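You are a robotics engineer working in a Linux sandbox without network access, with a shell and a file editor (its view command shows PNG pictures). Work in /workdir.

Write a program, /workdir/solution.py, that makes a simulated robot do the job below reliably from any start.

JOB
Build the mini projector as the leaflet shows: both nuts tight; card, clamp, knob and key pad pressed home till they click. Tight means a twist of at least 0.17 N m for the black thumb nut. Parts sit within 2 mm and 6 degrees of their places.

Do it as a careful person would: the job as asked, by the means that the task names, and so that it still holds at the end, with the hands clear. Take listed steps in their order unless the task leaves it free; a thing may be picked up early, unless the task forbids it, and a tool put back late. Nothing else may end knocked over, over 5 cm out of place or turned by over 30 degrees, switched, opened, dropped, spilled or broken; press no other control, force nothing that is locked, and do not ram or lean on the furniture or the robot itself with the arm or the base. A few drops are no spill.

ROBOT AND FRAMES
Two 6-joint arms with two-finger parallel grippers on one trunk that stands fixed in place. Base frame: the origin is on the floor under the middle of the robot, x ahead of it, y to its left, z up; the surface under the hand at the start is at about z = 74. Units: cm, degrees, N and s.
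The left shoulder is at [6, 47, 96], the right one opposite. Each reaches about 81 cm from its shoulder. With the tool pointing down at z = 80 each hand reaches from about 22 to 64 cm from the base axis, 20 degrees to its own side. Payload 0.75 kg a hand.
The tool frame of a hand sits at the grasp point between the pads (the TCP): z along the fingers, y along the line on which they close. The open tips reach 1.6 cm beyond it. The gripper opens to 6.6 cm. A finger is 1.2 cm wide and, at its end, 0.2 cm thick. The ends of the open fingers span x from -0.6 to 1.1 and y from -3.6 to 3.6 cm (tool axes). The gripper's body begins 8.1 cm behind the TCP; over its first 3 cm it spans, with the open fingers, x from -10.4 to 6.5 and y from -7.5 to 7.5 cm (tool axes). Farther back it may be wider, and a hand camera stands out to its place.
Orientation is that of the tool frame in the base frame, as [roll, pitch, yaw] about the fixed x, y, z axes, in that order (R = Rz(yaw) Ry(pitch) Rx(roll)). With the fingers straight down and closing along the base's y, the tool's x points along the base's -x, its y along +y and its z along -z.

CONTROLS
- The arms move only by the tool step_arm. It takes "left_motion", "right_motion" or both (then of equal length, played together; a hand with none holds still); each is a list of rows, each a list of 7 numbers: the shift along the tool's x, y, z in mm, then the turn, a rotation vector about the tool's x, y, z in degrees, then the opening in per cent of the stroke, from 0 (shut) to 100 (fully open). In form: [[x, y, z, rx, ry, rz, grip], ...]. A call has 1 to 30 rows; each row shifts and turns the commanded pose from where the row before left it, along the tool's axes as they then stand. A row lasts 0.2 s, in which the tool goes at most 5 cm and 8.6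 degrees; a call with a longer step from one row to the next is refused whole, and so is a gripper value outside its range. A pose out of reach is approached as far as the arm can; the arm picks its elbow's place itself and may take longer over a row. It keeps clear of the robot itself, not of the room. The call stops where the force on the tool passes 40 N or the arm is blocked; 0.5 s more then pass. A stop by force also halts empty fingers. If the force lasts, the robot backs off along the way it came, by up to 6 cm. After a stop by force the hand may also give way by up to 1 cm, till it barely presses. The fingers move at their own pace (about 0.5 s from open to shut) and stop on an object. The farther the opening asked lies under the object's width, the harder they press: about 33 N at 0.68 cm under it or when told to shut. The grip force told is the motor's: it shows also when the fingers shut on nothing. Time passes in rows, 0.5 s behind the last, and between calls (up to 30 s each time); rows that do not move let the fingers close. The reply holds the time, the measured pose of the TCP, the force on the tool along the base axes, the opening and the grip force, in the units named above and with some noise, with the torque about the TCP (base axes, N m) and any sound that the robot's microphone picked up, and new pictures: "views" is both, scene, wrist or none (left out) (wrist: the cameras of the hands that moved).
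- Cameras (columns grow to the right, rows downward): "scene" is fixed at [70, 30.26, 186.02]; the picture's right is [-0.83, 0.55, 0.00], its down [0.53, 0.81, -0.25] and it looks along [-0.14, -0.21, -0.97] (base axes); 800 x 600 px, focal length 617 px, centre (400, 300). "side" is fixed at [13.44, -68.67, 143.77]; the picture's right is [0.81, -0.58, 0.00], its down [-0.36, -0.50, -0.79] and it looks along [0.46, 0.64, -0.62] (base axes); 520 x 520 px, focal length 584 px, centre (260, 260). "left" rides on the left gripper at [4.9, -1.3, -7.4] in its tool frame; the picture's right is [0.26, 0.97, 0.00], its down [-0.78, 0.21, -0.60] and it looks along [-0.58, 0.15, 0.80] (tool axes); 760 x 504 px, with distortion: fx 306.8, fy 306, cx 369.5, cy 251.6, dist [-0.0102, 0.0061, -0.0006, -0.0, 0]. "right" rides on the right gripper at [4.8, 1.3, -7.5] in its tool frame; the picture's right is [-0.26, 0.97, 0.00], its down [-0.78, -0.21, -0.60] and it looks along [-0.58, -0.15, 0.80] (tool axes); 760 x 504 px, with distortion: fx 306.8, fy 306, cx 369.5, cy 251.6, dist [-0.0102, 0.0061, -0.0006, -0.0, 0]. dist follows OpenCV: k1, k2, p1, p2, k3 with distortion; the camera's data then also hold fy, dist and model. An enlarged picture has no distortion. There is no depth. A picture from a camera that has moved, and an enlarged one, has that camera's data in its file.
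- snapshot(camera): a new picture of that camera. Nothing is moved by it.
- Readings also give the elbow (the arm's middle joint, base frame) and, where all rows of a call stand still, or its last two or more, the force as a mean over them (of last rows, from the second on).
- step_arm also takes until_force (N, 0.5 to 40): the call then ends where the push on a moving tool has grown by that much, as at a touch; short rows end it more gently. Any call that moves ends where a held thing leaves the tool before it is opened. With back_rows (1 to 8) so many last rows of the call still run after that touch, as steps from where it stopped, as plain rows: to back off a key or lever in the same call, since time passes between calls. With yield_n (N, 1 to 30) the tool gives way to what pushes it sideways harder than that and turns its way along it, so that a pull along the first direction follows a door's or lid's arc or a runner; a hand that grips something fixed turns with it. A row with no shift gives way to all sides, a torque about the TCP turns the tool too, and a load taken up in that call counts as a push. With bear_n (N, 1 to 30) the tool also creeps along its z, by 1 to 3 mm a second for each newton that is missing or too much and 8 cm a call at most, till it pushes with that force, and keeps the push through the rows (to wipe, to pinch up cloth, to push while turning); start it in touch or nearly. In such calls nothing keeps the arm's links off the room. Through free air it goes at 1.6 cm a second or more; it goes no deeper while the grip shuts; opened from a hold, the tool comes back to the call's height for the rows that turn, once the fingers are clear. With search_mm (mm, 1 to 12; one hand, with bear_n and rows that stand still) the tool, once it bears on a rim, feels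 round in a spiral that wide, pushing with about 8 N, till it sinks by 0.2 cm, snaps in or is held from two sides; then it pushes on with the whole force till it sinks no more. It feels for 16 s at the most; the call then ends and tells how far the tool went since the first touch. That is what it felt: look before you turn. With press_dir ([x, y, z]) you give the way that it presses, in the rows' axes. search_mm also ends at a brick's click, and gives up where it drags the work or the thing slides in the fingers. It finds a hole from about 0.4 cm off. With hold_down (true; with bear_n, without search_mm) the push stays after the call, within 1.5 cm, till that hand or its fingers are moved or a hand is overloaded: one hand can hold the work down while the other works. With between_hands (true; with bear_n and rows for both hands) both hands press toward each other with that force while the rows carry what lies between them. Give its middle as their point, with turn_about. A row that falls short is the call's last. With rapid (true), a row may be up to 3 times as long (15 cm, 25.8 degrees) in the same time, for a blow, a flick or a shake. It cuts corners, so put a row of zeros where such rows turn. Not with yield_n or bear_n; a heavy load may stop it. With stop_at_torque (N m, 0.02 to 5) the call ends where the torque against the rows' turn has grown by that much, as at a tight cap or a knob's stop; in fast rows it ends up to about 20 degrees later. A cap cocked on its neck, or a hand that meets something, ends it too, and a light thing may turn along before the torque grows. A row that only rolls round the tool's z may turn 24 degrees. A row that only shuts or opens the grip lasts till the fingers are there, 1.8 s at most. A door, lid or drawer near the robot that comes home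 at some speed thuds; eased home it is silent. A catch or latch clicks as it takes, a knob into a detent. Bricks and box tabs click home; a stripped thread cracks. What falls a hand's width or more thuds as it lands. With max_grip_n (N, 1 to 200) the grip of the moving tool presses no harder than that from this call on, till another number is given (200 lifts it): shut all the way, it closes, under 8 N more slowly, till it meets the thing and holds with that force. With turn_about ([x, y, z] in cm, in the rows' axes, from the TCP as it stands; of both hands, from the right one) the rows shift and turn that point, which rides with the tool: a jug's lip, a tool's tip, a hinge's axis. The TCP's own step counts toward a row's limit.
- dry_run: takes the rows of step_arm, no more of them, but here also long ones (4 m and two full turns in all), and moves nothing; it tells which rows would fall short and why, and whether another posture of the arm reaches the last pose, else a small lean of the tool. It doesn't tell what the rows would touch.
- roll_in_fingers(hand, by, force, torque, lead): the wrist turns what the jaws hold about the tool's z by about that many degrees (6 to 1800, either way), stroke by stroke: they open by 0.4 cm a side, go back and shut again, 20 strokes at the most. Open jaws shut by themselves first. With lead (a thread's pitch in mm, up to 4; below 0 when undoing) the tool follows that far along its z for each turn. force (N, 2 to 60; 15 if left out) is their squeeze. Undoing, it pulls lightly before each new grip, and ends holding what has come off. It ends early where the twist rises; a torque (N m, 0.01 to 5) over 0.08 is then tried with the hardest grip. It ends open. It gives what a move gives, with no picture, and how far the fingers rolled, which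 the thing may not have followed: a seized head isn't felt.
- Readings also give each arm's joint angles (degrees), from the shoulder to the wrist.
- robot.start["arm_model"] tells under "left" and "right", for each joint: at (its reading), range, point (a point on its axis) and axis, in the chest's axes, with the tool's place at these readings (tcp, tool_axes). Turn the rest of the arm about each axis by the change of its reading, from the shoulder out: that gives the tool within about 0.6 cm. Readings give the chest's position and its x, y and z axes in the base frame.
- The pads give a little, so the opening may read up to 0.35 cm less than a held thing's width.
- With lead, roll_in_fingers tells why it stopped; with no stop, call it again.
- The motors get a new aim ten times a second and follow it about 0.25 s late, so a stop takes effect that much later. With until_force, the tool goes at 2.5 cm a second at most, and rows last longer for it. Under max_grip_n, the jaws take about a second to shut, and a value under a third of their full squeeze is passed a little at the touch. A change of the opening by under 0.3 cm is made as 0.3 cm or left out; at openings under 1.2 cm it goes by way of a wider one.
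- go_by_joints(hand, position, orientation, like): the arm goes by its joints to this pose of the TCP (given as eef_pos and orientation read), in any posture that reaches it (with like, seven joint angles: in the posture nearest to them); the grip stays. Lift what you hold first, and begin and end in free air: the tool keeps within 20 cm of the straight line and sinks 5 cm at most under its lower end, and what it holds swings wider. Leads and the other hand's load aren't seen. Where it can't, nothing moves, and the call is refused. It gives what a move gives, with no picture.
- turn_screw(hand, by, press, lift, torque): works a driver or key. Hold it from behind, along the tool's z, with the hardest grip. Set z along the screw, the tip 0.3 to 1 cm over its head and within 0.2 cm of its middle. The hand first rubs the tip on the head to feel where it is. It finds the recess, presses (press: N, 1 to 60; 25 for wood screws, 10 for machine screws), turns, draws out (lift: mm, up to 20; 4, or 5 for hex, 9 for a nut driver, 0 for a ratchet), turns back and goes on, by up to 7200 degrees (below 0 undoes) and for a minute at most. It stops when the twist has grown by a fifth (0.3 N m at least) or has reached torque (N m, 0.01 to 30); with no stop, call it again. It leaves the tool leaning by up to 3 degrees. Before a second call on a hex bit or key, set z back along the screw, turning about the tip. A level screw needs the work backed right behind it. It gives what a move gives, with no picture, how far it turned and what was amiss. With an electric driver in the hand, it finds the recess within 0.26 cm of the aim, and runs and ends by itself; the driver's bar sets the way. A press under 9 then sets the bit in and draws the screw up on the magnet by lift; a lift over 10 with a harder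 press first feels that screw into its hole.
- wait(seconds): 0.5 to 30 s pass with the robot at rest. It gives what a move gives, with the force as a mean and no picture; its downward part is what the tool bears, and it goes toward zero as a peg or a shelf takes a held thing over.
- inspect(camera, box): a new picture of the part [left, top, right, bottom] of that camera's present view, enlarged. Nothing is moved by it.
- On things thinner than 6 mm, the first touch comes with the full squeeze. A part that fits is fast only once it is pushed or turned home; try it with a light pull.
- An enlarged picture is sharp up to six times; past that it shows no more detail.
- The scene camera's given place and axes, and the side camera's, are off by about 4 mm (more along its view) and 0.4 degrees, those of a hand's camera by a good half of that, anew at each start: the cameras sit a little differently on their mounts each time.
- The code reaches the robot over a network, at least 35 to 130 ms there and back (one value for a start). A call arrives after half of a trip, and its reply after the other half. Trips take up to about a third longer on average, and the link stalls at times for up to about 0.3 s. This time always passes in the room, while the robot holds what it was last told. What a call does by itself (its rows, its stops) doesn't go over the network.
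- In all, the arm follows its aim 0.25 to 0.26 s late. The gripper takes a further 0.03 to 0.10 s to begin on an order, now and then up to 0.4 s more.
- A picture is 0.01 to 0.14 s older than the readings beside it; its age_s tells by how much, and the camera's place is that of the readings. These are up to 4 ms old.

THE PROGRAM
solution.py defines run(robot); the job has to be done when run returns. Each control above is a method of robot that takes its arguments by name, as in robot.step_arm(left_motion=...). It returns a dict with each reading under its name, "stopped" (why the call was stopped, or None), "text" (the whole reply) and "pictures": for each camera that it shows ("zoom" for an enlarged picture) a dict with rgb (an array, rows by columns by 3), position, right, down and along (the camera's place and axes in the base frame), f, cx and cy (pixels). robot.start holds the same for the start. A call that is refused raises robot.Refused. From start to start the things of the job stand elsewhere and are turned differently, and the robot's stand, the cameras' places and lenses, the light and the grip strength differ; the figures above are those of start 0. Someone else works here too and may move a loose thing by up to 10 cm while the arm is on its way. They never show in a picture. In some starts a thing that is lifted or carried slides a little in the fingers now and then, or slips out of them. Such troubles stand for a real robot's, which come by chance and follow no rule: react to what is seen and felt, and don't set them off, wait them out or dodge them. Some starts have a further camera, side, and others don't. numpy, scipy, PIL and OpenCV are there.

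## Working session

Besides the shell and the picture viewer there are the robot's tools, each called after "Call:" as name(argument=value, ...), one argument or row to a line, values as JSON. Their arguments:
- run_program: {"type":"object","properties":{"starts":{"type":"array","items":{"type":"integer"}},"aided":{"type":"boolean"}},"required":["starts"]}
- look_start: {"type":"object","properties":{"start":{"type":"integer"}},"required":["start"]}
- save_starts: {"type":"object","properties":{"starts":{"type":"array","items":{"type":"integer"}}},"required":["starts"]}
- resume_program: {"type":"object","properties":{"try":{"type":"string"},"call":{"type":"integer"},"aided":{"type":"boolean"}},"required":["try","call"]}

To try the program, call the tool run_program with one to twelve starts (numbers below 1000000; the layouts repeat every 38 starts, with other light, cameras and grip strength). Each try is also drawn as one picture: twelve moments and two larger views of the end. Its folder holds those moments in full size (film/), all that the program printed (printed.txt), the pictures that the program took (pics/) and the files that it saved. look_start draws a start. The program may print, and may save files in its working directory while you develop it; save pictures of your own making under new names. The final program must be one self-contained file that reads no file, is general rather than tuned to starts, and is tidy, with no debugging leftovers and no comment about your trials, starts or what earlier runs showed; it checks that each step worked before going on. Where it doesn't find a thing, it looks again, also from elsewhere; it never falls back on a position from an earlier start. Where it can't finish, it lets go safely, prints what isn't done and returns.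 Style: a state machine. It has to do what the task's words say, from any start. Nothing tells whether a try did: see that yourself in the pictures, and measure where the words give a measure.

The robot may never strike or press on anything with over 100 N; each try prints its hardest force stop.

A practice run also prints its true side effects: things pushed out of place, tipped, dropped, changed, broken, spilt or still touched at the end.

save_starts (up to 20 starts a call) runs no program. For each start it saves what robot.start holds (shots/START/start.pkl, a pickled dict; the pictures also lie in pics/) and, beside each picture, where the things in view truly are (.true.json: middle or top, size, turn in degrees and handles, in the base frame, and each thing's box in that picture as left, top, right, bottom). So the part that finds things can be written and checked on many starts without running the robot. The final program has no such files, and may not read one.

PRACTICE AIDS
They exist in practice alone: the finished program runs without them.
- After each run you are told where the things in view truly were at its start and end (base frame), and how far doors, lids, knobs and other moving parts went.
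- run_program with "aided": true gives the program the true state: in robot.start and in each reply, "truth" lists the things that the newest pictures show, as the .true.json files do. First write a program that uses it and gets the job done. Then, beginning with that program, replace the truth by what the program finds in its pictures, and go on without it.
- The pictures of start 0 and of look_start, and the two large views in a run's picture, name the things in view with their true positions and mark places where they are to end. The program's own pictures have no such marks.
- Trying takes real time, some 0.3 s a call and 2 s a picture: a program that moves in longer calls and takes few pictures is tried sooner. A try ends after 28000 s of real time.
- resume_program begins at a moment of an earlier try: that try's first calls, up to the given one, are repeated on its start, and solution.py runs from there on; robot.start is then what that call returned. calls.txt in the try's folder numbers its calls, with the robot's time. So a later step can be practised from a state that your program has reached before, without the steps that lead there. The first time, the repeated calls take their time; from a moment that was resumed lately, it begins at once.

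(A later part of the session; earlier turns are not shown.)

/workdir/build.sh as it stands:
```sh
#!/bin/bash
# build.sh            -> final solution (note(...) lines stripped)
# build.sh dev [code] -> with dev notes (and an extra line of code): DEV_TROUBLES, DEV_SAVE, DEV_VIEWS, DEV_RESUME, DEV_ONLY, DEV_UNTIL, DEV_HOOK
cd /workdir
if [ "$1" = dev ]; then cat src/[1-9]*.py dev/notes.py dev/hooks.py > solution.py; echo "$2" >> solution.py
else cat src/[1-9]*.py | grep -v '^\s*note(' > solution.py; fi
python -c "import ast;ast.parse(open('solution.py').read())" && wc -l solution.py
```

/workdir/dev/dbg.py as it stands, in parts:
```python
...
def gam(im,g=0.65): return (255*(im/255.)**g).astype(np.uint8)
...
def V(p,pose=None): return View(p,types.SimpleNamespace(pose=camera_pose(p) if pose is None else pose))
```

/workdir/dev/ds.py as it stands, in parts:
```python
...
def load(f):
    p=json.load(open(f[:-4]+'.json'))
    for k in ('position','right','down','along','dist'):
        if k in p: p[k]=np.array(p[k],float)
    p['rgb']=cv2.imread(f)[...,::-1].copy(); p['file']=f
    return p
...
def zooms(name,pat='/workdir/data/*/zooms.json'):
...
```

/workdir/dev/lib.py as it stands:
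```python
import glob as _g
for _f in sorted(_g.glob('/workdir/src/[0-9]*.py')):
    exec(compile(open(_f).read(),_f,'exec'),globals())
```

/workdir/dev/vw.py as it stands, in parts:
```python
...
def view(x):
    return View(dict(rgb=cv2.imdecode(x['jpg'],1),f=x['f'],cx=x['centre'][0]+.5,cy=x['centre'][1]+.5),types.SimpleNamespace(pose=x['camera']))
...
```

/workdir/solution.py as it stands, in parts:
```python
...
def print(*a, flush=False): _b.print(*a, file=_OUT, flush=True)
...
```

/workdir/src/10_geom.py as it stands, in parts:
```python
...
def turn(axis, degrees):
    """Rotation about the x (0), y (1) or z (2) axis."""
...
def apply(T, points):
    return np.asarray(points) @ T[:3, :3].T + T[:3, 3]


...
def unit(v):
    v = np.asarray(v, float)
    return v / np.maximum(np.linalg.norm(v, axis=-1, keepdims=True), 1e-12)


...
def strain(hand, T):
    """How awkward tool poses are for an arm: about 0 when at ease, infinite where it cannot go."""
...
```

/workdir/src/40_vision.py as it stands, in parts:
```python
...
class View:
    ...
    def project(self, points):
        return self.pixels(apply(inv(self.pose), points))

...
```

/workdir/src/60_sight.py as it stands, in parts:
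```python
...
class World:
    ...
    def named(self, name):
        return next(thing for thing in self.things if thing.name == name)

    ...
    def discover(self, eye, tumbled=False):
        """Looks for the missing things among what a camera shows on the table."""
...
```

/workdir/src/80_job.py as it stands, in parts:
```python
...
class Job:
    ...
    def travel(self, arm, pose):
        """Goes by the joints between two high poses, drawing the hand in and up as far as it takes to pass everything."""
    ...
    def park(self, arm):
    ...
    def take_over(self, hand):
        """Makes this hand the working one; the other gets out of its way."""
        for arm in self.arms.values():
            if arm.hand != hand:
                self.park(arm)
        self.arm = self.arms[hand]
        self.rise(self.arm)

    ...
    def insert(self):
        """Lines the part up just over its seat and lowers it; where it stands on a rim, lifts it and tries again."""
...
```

View /workdir/start0/pics/000_scene.png

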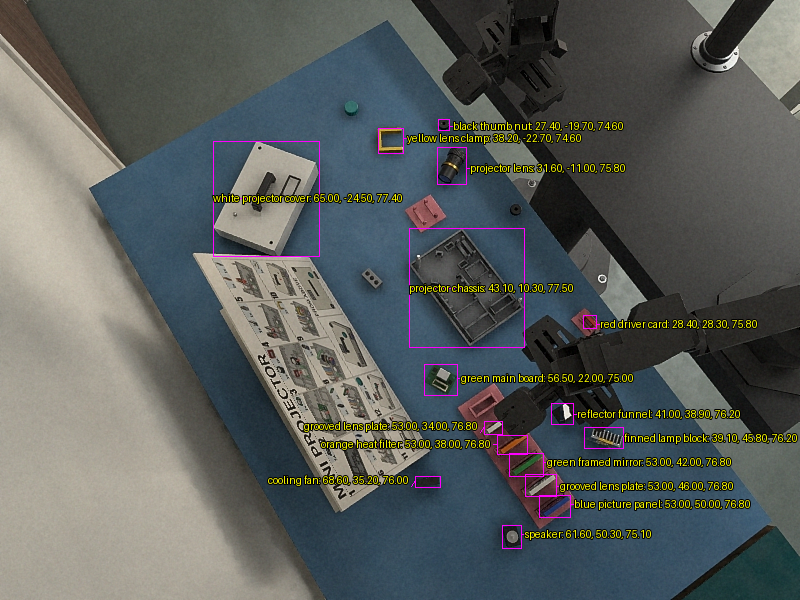

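```bash
cd /workdir; cat runs/003_start1/solution.py | head -60; python -c "
import json
z=json.load(open('data/zoom_start0/zooms.json'))
print(type(z), len(z)); print([ (k.get('name'),k.get('camera')) if isinstance(k,dict) else k for k in z][:60])
"; cat dev/vw.py dev/sh.py dev/ctl.py dev/dbg.py dev/ba.py dev/m_ch2.py
```

```text
import numpy as np, time, os
def run(robot):
    print(os.getcwd(), [m for m in dir(robot) if not m.startswith('_')])
    print(robot.start.get('truth'))
    boxes=[[325,55,455,152],[445,65,575,162],[320,115,450,212],[440,135,570,232],[305,300,445,405],[175,225,320,333],[230,290,310,350],[440,360,560,450],[320,235,450,332]]
    for b in boxes:
        t=time.time()
        r=robot.inspect(camera='scene',box=b)
        p=r['pictures']['zoom']
        print(b,time.time()-t,{k:(v if k!='rgb' else v.shape) for k,v in p.items()})
    print(r['text']); print(list(r))
    r=robot.inspect(camera='left',box=[200,100,500,300])
    p=r['pictures']['zoom']
    print({k:(v if k!='rgb' else v.shape) for k,v in p.items()})
    r=robot.inspect(camera='left',box=[0,0,760,504])
    p=r['pictures']['zoom']
    print({k:(v if k!='rgb' else v.shape) for k,v in p.items()})
    r=robot.inspect(camera='side',box=[200,200,300,300])
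    p=r['pictures']['zoom']
    print({k:(v if k!='rgb' else v.shape) for k,v in p.items()})
<class 'list'> 34
[['scene', [43.1, 10.3, 77.5]], ['side', [43.1, 10.3, 77.5]], ['scene', [39.1, 45.8, 76.2]], ['side', [39.1, 45.8, 76.2]], ['scene', [41.0, 38.9, 76.2]], ['side', [41.0, 38.9, 76.2]], ['scene', [53.0, 38.0, 76.8]], ['side', [53.0, 38.0, 76.8]], ['scene', [53.0, 50.0, 76.8]], ['side', [53.0, 50.0, 76.8]], ['scene', [68.6, 35.2, 76.0]], ['side', [68.6, 35.2, 76.0]], ['scene', [56.5, 22.0, 75.0]], ['side', [56.5, 22.0, 75.0]], ['scene', [61.6, 50.3, 75.1]], ['side', [61.6, 50.3, 75.1]], ['scene', [31.6, -11.0, 75.8]], ['side', [31.6, -11.0, 75.8]], ['scene', [65.0, -24.5, 77.4]], ['side', [65.0, -24.5, 77.4]], ['scene', [28.4, 28.3, 75.8]], ['side', [28.4, 28.3, 75.8]], ['scene', [38.2, -22.7, 74.6]], ['side', [38.2, -22.7, 74.6]], ['scene', [27.4, -19.7, 74.6]], ['side', [27.4, -19.7, 74.6]], ['scene', [25.138214285714284, 3.181428571428569, 75]], ['side', [25.138214285714284, 3.181428571428569, 75]], ['scene', [40.290689655172415, -5.7719827586206875, 75]], ['side', [40.290689655172415, -5.7719827586206875, 75]], ['scene', [40.14358974358974, -32.81923076923077, 75]], ['side', [40.14358974358974, -32.81923076923077, 75]], ['scene', [55.98485254691688, -0.4441018766756031, 75]], ['side', [55.98485254691688, -0.4441018766756031, 75]]]
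from dbg import *
def shape_of(r): return KINDS[r].shape if r in KINDS else jaws(r[1]) if isinstance(r,tuple) else globals()[r]
def views(run):
    out={}
    for x in pickle.load(open(('/workdir/runs/%s/views.pkl'%run) if '/' not in run else run,'rb')): out[x['n']]=x
    return out
def view(x):
    return View(dict(rgb=cv2.imdecode(x['jpg'],1),f=x['f'],cx=x['centre'][0]+.5,cy=x['centre'][1]+.5),types.SimpleNamespace(pose=x['camera']))
def others(x): return [(shape_of(r),T) for r,T in x['others']]
def riders(x): return [(shape_of(r),T) for r,T in x['riders']]
def save(ims,c=2):
    ims=list(ims)
    while len(ims)%c: ims.append(np.zeros_like(ims[0]))
    cv2.imwrite('/tmp/a.png',np.vstack([np.hstack(ims[i:i+c]) for i in range(0,len(ims),c)])[...,::-1])
import sys,cv2,numpy as np
# usage: sh.py run ids... -> /tmp/a.png
run=sys.argv[1]; ids=sys.argv[2:]
ims=[cv2.imread('/workdir/runs/%s/o%03d.jpg'%(run,int(i))) for i in ids]
W,H=(760,504) if len(ims)<=4 else (570,378)
ims=[cv2.resize(i,(W,H),interpolation=cv2.INTER_AREA) for i in ims]
c=min(len(ims),2 if len(ims)<=4 else 3)
while len(ims)%c: ims.append(np.zeros_like(ims[0]))
cv2.imwrite('/tmp/a.png',np.vstack([np.hstack(ims[i:i+c]) for i in range(0,len(ims),c)]))
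from dbg import *
def series(path,hand):
    L=pickle.load(open(path,'rb')); aim=None; out=[]; prev=None
    for c,n,k,r in L:
        P=pose_of(r,hand); q=inverse(hand,P); rows=None
        if n=='go_by_joints' and k['hand']==hand:
            aim=shift(*k['position']); aim[:3,:3]=Rotation.from_euler('xyz',k['orientation'],degrees=True).as_matrix(); path_=[inverse(hand,aim)]; rows=[]
        elif n=='step_arm' and hand+'_motion' in k and aim is not None:
            rows=np.array(k[hand+'_motion']); path_=[]
            for row in rows: aim=aim@from_twist(np.r_[row[:3]/10,row[3:6]*DEG]); path_.append(inverse(hand,aim))
            if r['stopped']: aim=P; rows=None
        elif n=='roll_in_fingers' and k['hand']==hand: aim=None
        if rows is not None and prev is not None:
            out.append(dict(c=c,cmd=path_[-1],path=np.array(path_),q=q,q0=prev,F=np.array(r[hand+'_contact_force']),tau=gravity_torques(hand,q),n=len(rows),P=P,aim=aim,rows=rows,grip=r[hand+'_gripper_force']))
        prev=q
    return out
if __name__=='__main__':
    S=series('/workdir/data/v/016_0_log.pkl','left')
    for s in S:
        if 248<=s['c']<=275 or 292<=s['c']<=312: print(s['c'],s['n'],'dq',(s['q']-s['q0']).round(2),'lag',(s['cmd']-s['q']-Arm.SAG*s['tau']).round(2),s['F'].round(0))
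from lib import *
from ds import *
import pickle,time
np.set_printoptions(precision=3,suppress=True,linewidth=200)
def gam(im,g=0.65): return (255*(im/255.)**g).astype(np.uint8)
def ortho(v,T,xr,yr,z,res=0.015,grid=1.0):
    xs=np.arange(xr[0],xr[1],res); ys=np.arange(yr[1],yr[0],-res)
    G=np.stack(list(np.meshgrid(xs,ys))+[np.full((len(ys),len(xs)),z)],-1)
    im=gam(cv2.remap(v.rgb,v.project(apply(T,G)).astype(np.float32),None,cv2.INTER_CUBIC))
    for x in np.arange(np.ceil(xr[0]),xr[1],grid):
        for y in np.arange(np.ceil(yr[0]),yr[1],grid):
            cv2.circle(im,(int(round((x-xr[0])/res)),int(round((yr[1]-y)/res))),1,(255,0,0) if x and y else (255,255,0),-1)
        cv2.putText(im,'%g'%x,(int((x-xr[0])/res)-6,12),0,0.4,(255,255,0))
    for y in np.arange(np.ceil(yr[0]),yr[1],grid): cv2.putText(im,'%g'%y,(2,int((yr[1]-y)/res)+4),0,0.4,(255,255,0))
    return im
def render(v,items,step=2):
    uv=np.stack(np.meshgrid(np.arange(0,v.size[0],step),np.arange(0,v.size[1],step)),-1).astype(float)
    return cast(v,items,uv.reshape(-1,2))[3].reshape(uv.shape[:2]+(3,)).clip(0,255).astype(np.uint8)
def overlay(v,shape,pose,others=(),im=None,col=(255,0,0),limit=3000):
    im=gam(v.rgb) if im is None else im
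    o=Outline(v,shape,pose,list(others),limit)
    for u in o.uv: cv2.circle(im,(int(round(u[0])),int(round(u[1]))),0,col,-1) if limit>1000 else cv2.circle(im,(int(round(u[0])),int(round(u[1]))),1,col,-1)
    return im
def cropv(im,v,P,r,n=330):
    u,w=v.project(P); s=v.f*r/np.linalg.norm(P-v.pose[:3,3])
    return cv2.warpAffine(im,np.array([[2*s/n,0,u-s],[0,2*s/n,w-s]]),(n,n),flags=cv2.WARP_INVERSE_MAP|cv2.INTER_LINEAR)
def tpose(t): return shift(t['centre'][0],t['centre'][1],t['foot_top_z'][0] if 'foot_top_z' in t else 74)@turn(2,t['yaw'])
import types
def V(p,pose=None): return View(p,types.SimpleNamespace(pose=camera_pose(p) if pose is None else pose))
from dbg import *
def ba(build,P,obs,reaches=(8,6,4,4,3),sig=0.3,fixed=(),limit=900,spacing=0.12,verbose=True):
    """obs: list of dict(view,pose,start,cov,others)"""
    keys=[k for k in P if k not in fixed]; P0=dict(P); P=dict(P)
    for reach in reaches:
        sh=Shape(build(P),spacing)
        dV=np.stack([(np.vstack([s.points for s in build({**P,k:P[k]+1e-4})])-sh.vertices)/1e-4 for k in keys],-1)
        D=[]
        for o in obs:
            e=Outline(o['view'],sh,o['pose'],o.get('others',[]),limit)
            if len(e.uv)<8: continue
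            pl,su=edge_matches(e,reach)
            rows=np.einsum('ni,nia->na',e.normal,e.motion)
            L=sh.links[e.index]; a=sh.along[e.index][:,:,None]
            dS=dV[L[:,0]]*(1-a)+dV[L[:,1]]*a
            Jp=np.einsum('nc,nck->nk',rows[:,:3]@o['pose'][:3,:3],dS)
            D.append([o,e,pl,su,rows,Jp,np.zeros(6),offset(sh,o['start'],o['pose']),np.linalg.inv(o['cov'])])
        dp=np.zeros(len(keys)); cur=np.array([P[k]-P0[k] for k in keys])
        for width in np.geomspace(max(reach/2.5,1),max(reach/8,0.6),8):
            H=np.eye(len(keys))/sig**2; g=-(cur+dp)/sig**2; back=[]
            for d in D:
                o,e,pl,su,rows,Jp,dl,dr,pr=d
                s=np.maximum(width,0.6+0.006*e.scale)
                err=pl-(rows@dl+Jp@dp)[:,None]; odds=su*np.exp(-0.5*(err/s[:,None])**2); tot=odds.sum(1)
                w=e.weight*tot/(tot+0.15)/s**2*0.3; pull=(odds*err).sum(1)/(tot+1e-9)
                A=np.linalg.inv((rows.T*w)@rows+pr); B=(rows.T*w)@Jp; b=rows.T@(w*pull)-pr@(dr+dl)
                H+=(Jp.T*w)@Jp-B.T@A@B; g+=Jp.T@(w*pull)-B.T@A@b; back.append((A,B,b)); o['q']=(e.weight*odds.max(1)).sum()/e.weight.sum()
            st=np.linalg.solve(H,g); dp+=st
            for d,(A,B,b) in zip(D,back): d[6]=d[6]+A@(b-B@st)
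        for k,x in zip(keys,dp): P[k]+=x
        for d in D: d[0]['pose']=nudged(sh,d[0]['pose'],d[6])
    sd=np.sqrt(np.diag(np.linalg.inv(H)))
    if verbose:
        print('q',np.array([d[0]['q'] for d in D]).round(2))
        print(', '.join('%s=%.3f%s'%(k,P[k],'?' if s>0.02 else '') for k,s in zip(keys,sd)))
    return P
from ba import *
from vw import *
F=0.8; FL=(71,71,73)
def build(P):
    g=lambda k:P[k]; L=(P['lw'],P['ld'])
    S=[box(9.1,5.8,(0,F),FL)]
    for T in (np.eye(4),turn(2,180)):
        S+=[box(9.5,(6.2-g('rim'),6.2),(0,g('rimz')),GREY).moved(T),box((9.5-g('rim'),9.5),6.2-g('rim'),(0,g('rimz')),GREY).moved(T)]
    for x,y,hx,hy,top in ((-7.7,2.4,1.035,2.535,'lampz'),(-4.74,2.4,1.335,2.535,'funz'),(3.7,-2.1,.335,.635,'clz'),(7.9,-2.1,.335,.635,'clz'),(1.3,-3.5,1.135,1.535,'spz'),(-6.6,-3.3,.635,2.035,'fanz')):
        k=top[:-1]; S+=pocket(shift(x+P[k+'x'],y+P[k+'y']),hx,hy,g('th'),(F,g(top)),L,GREY)
    def guides(T,slots,half):
        s=[]
        for side in (T,T@turn(2,180)):
            s.append(wall(half,g('gth'),(slots[0]-0.385-g('gth'),slots[-1]+0.385+g('gth')),(F,g('gz')),L,GREY).moved(side@turn(2,90)))
            for x,sg in itertools.product(slots,(1,-1)):
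                s.append(wall(0.385,g('gth'),sorted((sg*(half-g('rib')),sg*half)),(F,g('gz')),L,GREY).moved(side@shift(x)@turn(2,90-90*sg)))
        return s
    S+=guides(shift(-0.3+g('gx'),2.4+g('gy')),(-2.1,-.7,.7,2.1),2.535)+guides(shift(5.8+g('mx'),2.4+g('my'))@turn(2,45),(0,),2.835)
    for y in ('sy1','sy2'):
        T=shift(g('sx'),g(y)); horn=Solid([(x,s*g('sw'),h) for x,h in ((g('si'),F),(g('so'),F),(g('so'),g('sh')),(g('si'),g('sh')-0.2),(g('si')+0.165,g('sh'))) for s in (1,-1)],GREY)
        S+=[box(g('si'),g('sw'),(F,g('sz')),GREY).moved(T),horn.moved(T),horn.moved(T@turn(2,180))]
    for x,y in ((-4.8,-4.9),(-1.0,-2.6)):
        x+=g('bx'); y+=g('by'); S+=[disc(g('br'),(F,1.3),GREY,x,y,16),lathe([(g('pr'),1.3),(g('pr'),g('pz')-.15),(g('pr')-.09,g('pz'))],GREY,x,y,10)]
    S+=[disc(g('b2'),(F,1.3),GREY,x+g('bx'),y+g('by'),14) for x,y in ((-4.8,-2.1),(-1.0,-4.9))]
    for s in (1,-1):
        x,y=s*g('px'),s*g('py'); S+=[disc(g('postr'),(F,g('postz')),GREY,x,y,16),lathe([(g('studr'),g('postz')),(g('studr'),g('studz')-.12),(g('studr')-.1,g('studz'))],STEEL,x,y,14)]
    return S
P=dict(lw=.12,ld=.12,rim=.37,rimz=1.6,lampz=1.78,funz=1.48,clz=1.69,spz=1.48,fanz=1.98,th=.275,gth=.315,gz=2.4,rib=.5,gx=0,gy=0,mx=0,my=0,sx=5.8,sy1=-3.475,sy2=-4.715,sw=.3,si=1.535,so=1.93,sh=3.35,sz=1.9,bx=0,by=0,br=.45,pr=.2,pz=2.08,b2=.3,px=8.3,py=5,postr=.43,postz=5.9,studr=.3,studz=7.1)
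for k in ('lamp','fun','cl','sp','fan'): P[k+'x']=P[k+'y']=0.
obs=[]
for s in (0,3,7,12):
    for x in views('016_start%d'%s).values():
        if x['name']=='chassis' and x['merit']>0.42 and len(x['riders'])<4:
            T=x['fit']@shift(z=-0.4); obs.append(dict(view=view(x),pose=T,start=T,cov=spread(.3,.3,1,1),others=others(x)+[(s_,x['fit']@R) for s_,R in riders(x)]))
print(len(obs)); obs=obs[::1][:44]
P=ba(build,P,obs,reaches=(7,5,4,3),fixed=('lw','ld'))
print(np.mean([offset(KINDS['chassis'].shape,o['start'],o['pose']) for o in obs],0))
sh=Shape(build(P)); save([cropv(overlay(o['view'],sh,o['pose'],o['others']),o['view'],apply(o['pose'],c),6,700) for o,c in ((obs[1],(5,0,2)),(obs[8],(-3,-3,2)))])
```

```bash
mkdir -p /workdir/data/leaf; cd /workdir; cat > /tmp/leaf.py <<'EOF'
def leaf(job):
    w = job.world
    for arm in job.arms.values(): job.park(arm)
    w.discover('scene')
    L = w.named('leaflet'); print(L.pose)
    k = 0
    job.take_over('left'); arm = job.arm
    for yy in (14, 0, -14):
        p = apply(L.pose @ turn(1, 31), (0, yy, 14))
        n = (L.pose @ turn(1, 31))[:3, 0]
        pose = turn(2, -15) @ turn(1, -75) @ turn(1, 180)
        sight = pose[:3, :3] @ unit([-0.58, 0.15, 0.8])
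        pose[:3, 3] = p - 28 * sight - pose[:3, :3] @ arm.mount[:3, 3]
        print(pose[:3, 3], strain('left', pose))
        try: job.travel(arm, pose)
        except Trouble as t: print(t); continue
        for zz in (20, 8):
            v = w.view('left', apply(L.pose @ turn(1, 31), (0, yy, zz)), 7.5)
            cv2.imwrite('leaf%d.png' % k, v.rgb[..., ::-1]); k += 1
    raise SystemExit
EOF
./build.sh dev "$(cat /tmp/leaf.py)
DEV_HOOK=leaf"
```

```text
2148 solution.py
```

Call:
run_program(
  starts=[0],
  aided=true,
)

```text
start 0: the program ran to its end; ended at 48 s after 30 calls; force stops 0; side effects: pj chassis is still touched; picture: runs/020_start0/film.png
truly, at the start (base frame, cm): projector chassis middle [43.1, 10.3, 77.5], turned -88.0 degrees; finned lamp block middle [39.1, 45.8, 76.2], turned 37.0 degrees; reflector funnel middle [41.0, 38.9, 76.2], turned 87.0 degrees; grooved lens plate middle [53.0, 46.0, 76.8], turned -90.0 degrees; orange heat filter middle [53.0, 38.0, 76.8], turned -90.0 degrees; blue picture panel middle [53.0, 50.0, 76.8], turned -90.0 degrees; grooved lens plate middle [53.0, 34.0, 76.8], turned -90.0 degrees; green framed mirror middle [53.0, 42.0, 76.8], turned -90.0 degrees; cooling fan middle [68.6, 35.2, 76.0], turned -115.0 degrees; green main board middle [56.5, 22.0, 75.0], turned -63.0 degrees; speaker middle [61.6, 50.3, 75.1], turned 159.0 degrees; projector lens middle [31.6, -11.0, 75.8], turned -60.0 degrees; white projector cover middle [65.0, -24.5, 77.4], turned 35.0 degrees; red driver card middle [28.4, 28.3, 75.8], turned -84.0 degrees; yellow lens clamp middle [38.2, -22.7, 74.6], turned 59.0 degrees; black thumb nut middle [27.4, -19.7, 74.6], turned 54.0 degrees
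truly, at the end (base frame, cm): projector chassis middle [43.1, 10.3, 77.5], turned -88.0 degrees; finned lamp block middle [39.1, 45.8, 76.2], turned 37.0 degrees; reflector funnel middle [41.0, 38.9, 76.2], turned 87.0 degrees; grooved lens plate middle [53.0, 46.0, 76.8], turned -90.0 degrees; orange heat filter middle [53.0, 38.0, 76.8], turned -90.0 degrees; blue picture panel middle [53.0, 50.0, 76.8], turned -90.0 degrees; grooved lens plate middle [53.1, 33.8, 76.8], turned -90.0 degrees; green framed mirror middle [53.0, 42.0, 76.8], turned -90.0 degrees; cooling fan middle [68.6, 35.2, 76.0], turned -115.0 degrees; green main board middle [56.5, 22.0, 75.0], turned -63.0 degrees; speaker middle [61.6, 50.3, 75.1], turned 159.0 degrees; projector lens middle [31.6, -11.0, 75.8], turned -60.0 degrees; white projector cover middle [65.0, -24.5, 77.4], turned 35.0 degrees; red driver card middle [28.4, 28.3, 75.8], turned -84.0 degrees; yellow lens clamp middle [38.2, -22.7, 74.6], turned 59.0 degrees; black thumb nut middle [27.4, -19.7, 74.6], turned 54.0 degrees
```

```bash
cd /workdir/runs/020_start0; cat log.txt | tail -30; ls; cp leaf*.png /workdir/data/leaf/
```

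```text
   enter leaflet 0.61 [64.0 10.2] -1
   enter cover 0.64 [64.4 -23.9] 35
   enter chassis 0.57 [42.6 11.0] -88
   enter rack 0.56 [52.7 40.5] -90
   enter clamp 0.69 [35.8 -21.0] 59
   enter cradle 0.69 [40.8 -5.3] 90
   enter stand 0.62 [28.4 29.1] 96
   enter board 0.62 [56.4 22.6] -63
   enter keypad 0.53 [56.8 0.6] 100
   enter funnel 0.50 [40.9 39.6] 87
   enter knob 0.50 [40.7 -31.9] 14
   enter lamp 0.49 [39.0 46.6] 36
   enter fan 0.48 [68.5 35.8] 64
   enter lens 0.47 [31.4 -10.3] -61
   enter speaker 0.44 [61.6 51.0] 159
   enter nut 0.39 [27.0 -19.1] 1
   enter nut 0.36 [26.0 3.8] 12
[[ 9.98643686e-01  2.05360604e-02  4.78440984e-02  6.44322094e+01]
 [-2.02338109e-02  9.99772197e-01 -6.79320321e-03  1.03880326e+01]
 [-4.79727050e-02  5.81592106e-03  9.98831715e-01  7.43457378e+01]
 [ 0.00000000e+00  0.00000000e+00  0.00000000e+00  1.00000000e+00]]
[54.90346953 25.97727481 78.82982151] inf
[54.61596468 11.98046405 78.74839861] inf
   TEXT c24 the left wrist leant on something, up to 11 N
[54.32845984 -2.0163467  78.66697572] inf
   TEXT c27 the left wrist leant on something, up to 10 N
dev stop
calls.txt
film
film.png
leaf0.png
leaf1.png
leaf2.png
leaf3.png
leaf4.png
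leaf5.png
log.pkl
log.txt
pics
printed.txt
solution.py
views.pkl
```

```bash
cd /workdir/data/leaf; python -c "
import cv2,numpy as np
ims=[cv2.imread('leaf%d.png'%i) for i in range(6)]
ims=[(255*(i/255.)**0.7).astype(np.uint8) for i in ims]
cv2.imwrite('/tmp/a.png',np.vstack([np.hstack(ims[0::2][:2]),np.hstack(ims[1::2][:2])]))
cv2.imwrite('/tmp/b.png',np.hstack(ims[4:6]))
"
```

```text
(no output)
```

View /tmp/a.png

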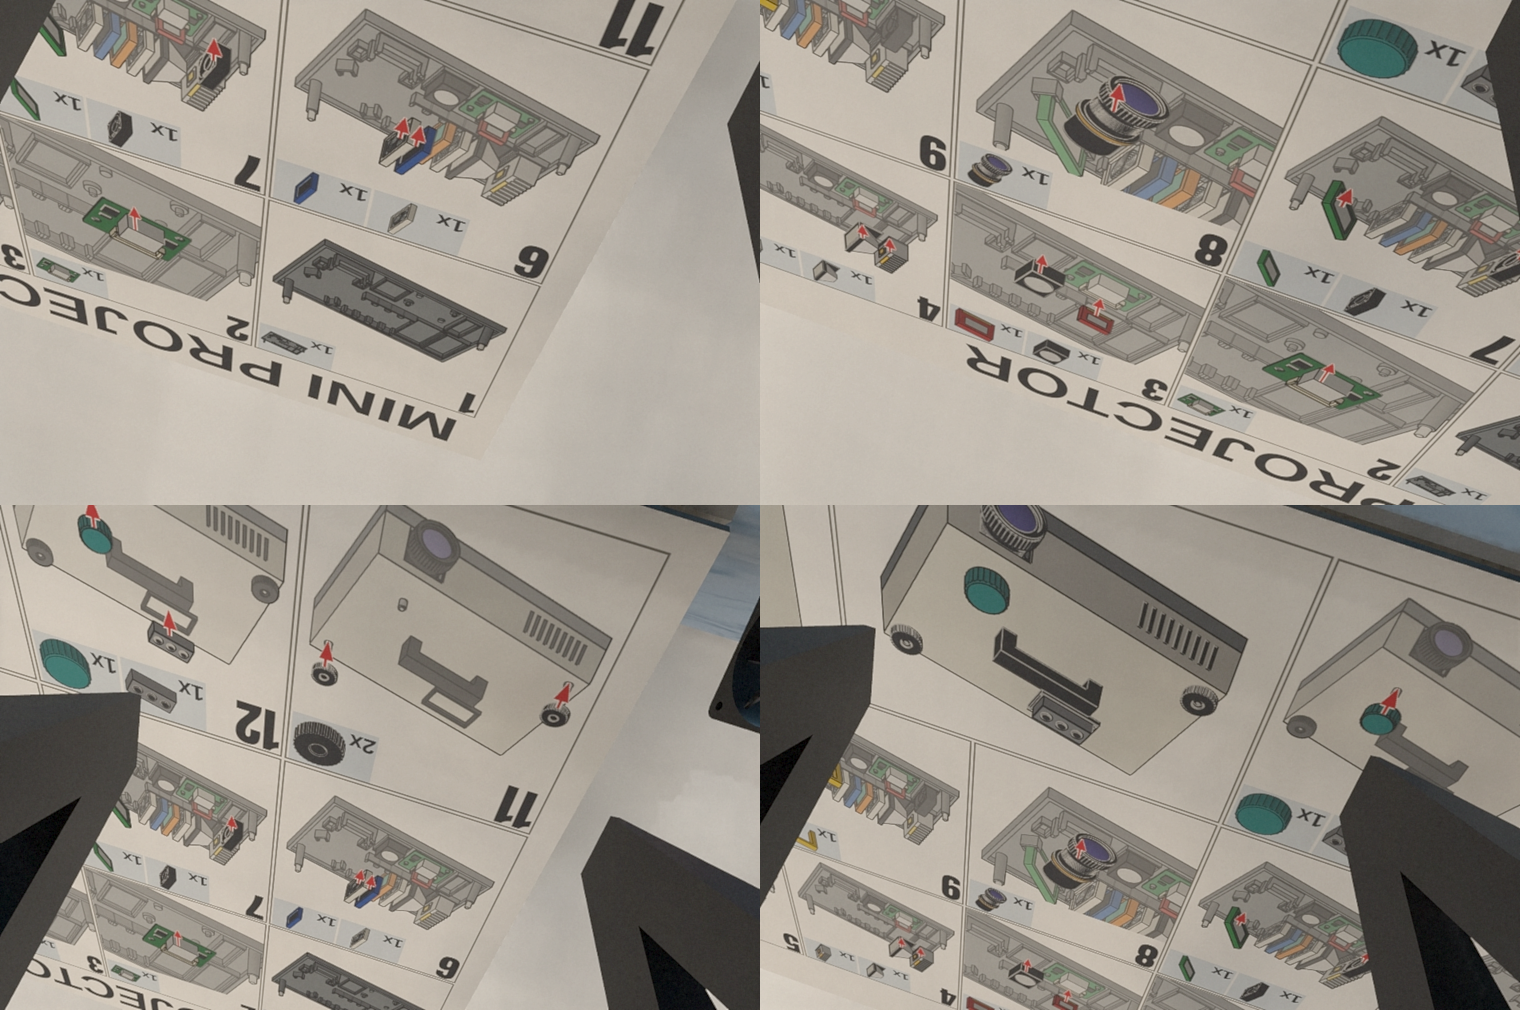

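```bash
cd /workdir/runs/020_start0/pics; ls | tail -14; cd /workdir/dev; cat > /tmp/rect.py <<'EOF'
import sys; sys.path.insert(0,'/workdir/dev')
from dbg import *
import json,glob
L=np.array([[ 9.98643686e-01,2.05360604e-02,4.78440984e-02,6.44322094e+01],[-2.02338109e-02,9.99772197e-01,-6.79320321e-03,1.03880326e+01],[-4.79727050e-02,5.81592106e-03,9.98831715e-01,7.43457378e+01],[0,0,0,1]])@turn(1,31)
fs=sorted(glob.glob('/workdir/runs/020_start0/pics/*zoom.png'))[-6:]
ims=[]
for f,(yy,zz) in zip(fs,[(14,20),(14,8),(0,20),(0,8),(-14,20),(-14,8)]):
    p=json.load(open(f[:-4]+'.json')); p['rgb']=cv2.imread(f)[...,::-1]; v=V(p)
    ys=np.arange(yy+11,yy-11,-0.028); zs=np.arange(zz+8,zz-8,-0.028)
    Y,Z=np.meshgrid(ys,zs); G=np.stack([0*Y,Y,Z],-1)
    ims.append(gam(cv2.remap(v.rgb,v.project(apply(L,G)).astype(np.float32),None,cv2.INTER_CUBIC),0.75))
cv2.imwrite('/tmp/a.png',np.vstack([np.hstack([ims[0],ims[2]]),np.hstack([ims[1],ims[3]])])[...,::-1])
cv2.imwrite('/tmp/b.png',np.hstack(ims[4:])[...,::-1])
EOF
python /tmp/rect.py
```

```text
021_zoom.json
021_zoom.png
026_zoom.json
026_zoom.png
027_zoom.json
027_zoom.png
030_zoom.json
030_zoom.png
031_zoom.json
031_zoom.png
036_zoom.json
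036_zoom.png
037_zoom.json
037_zoom.png
```

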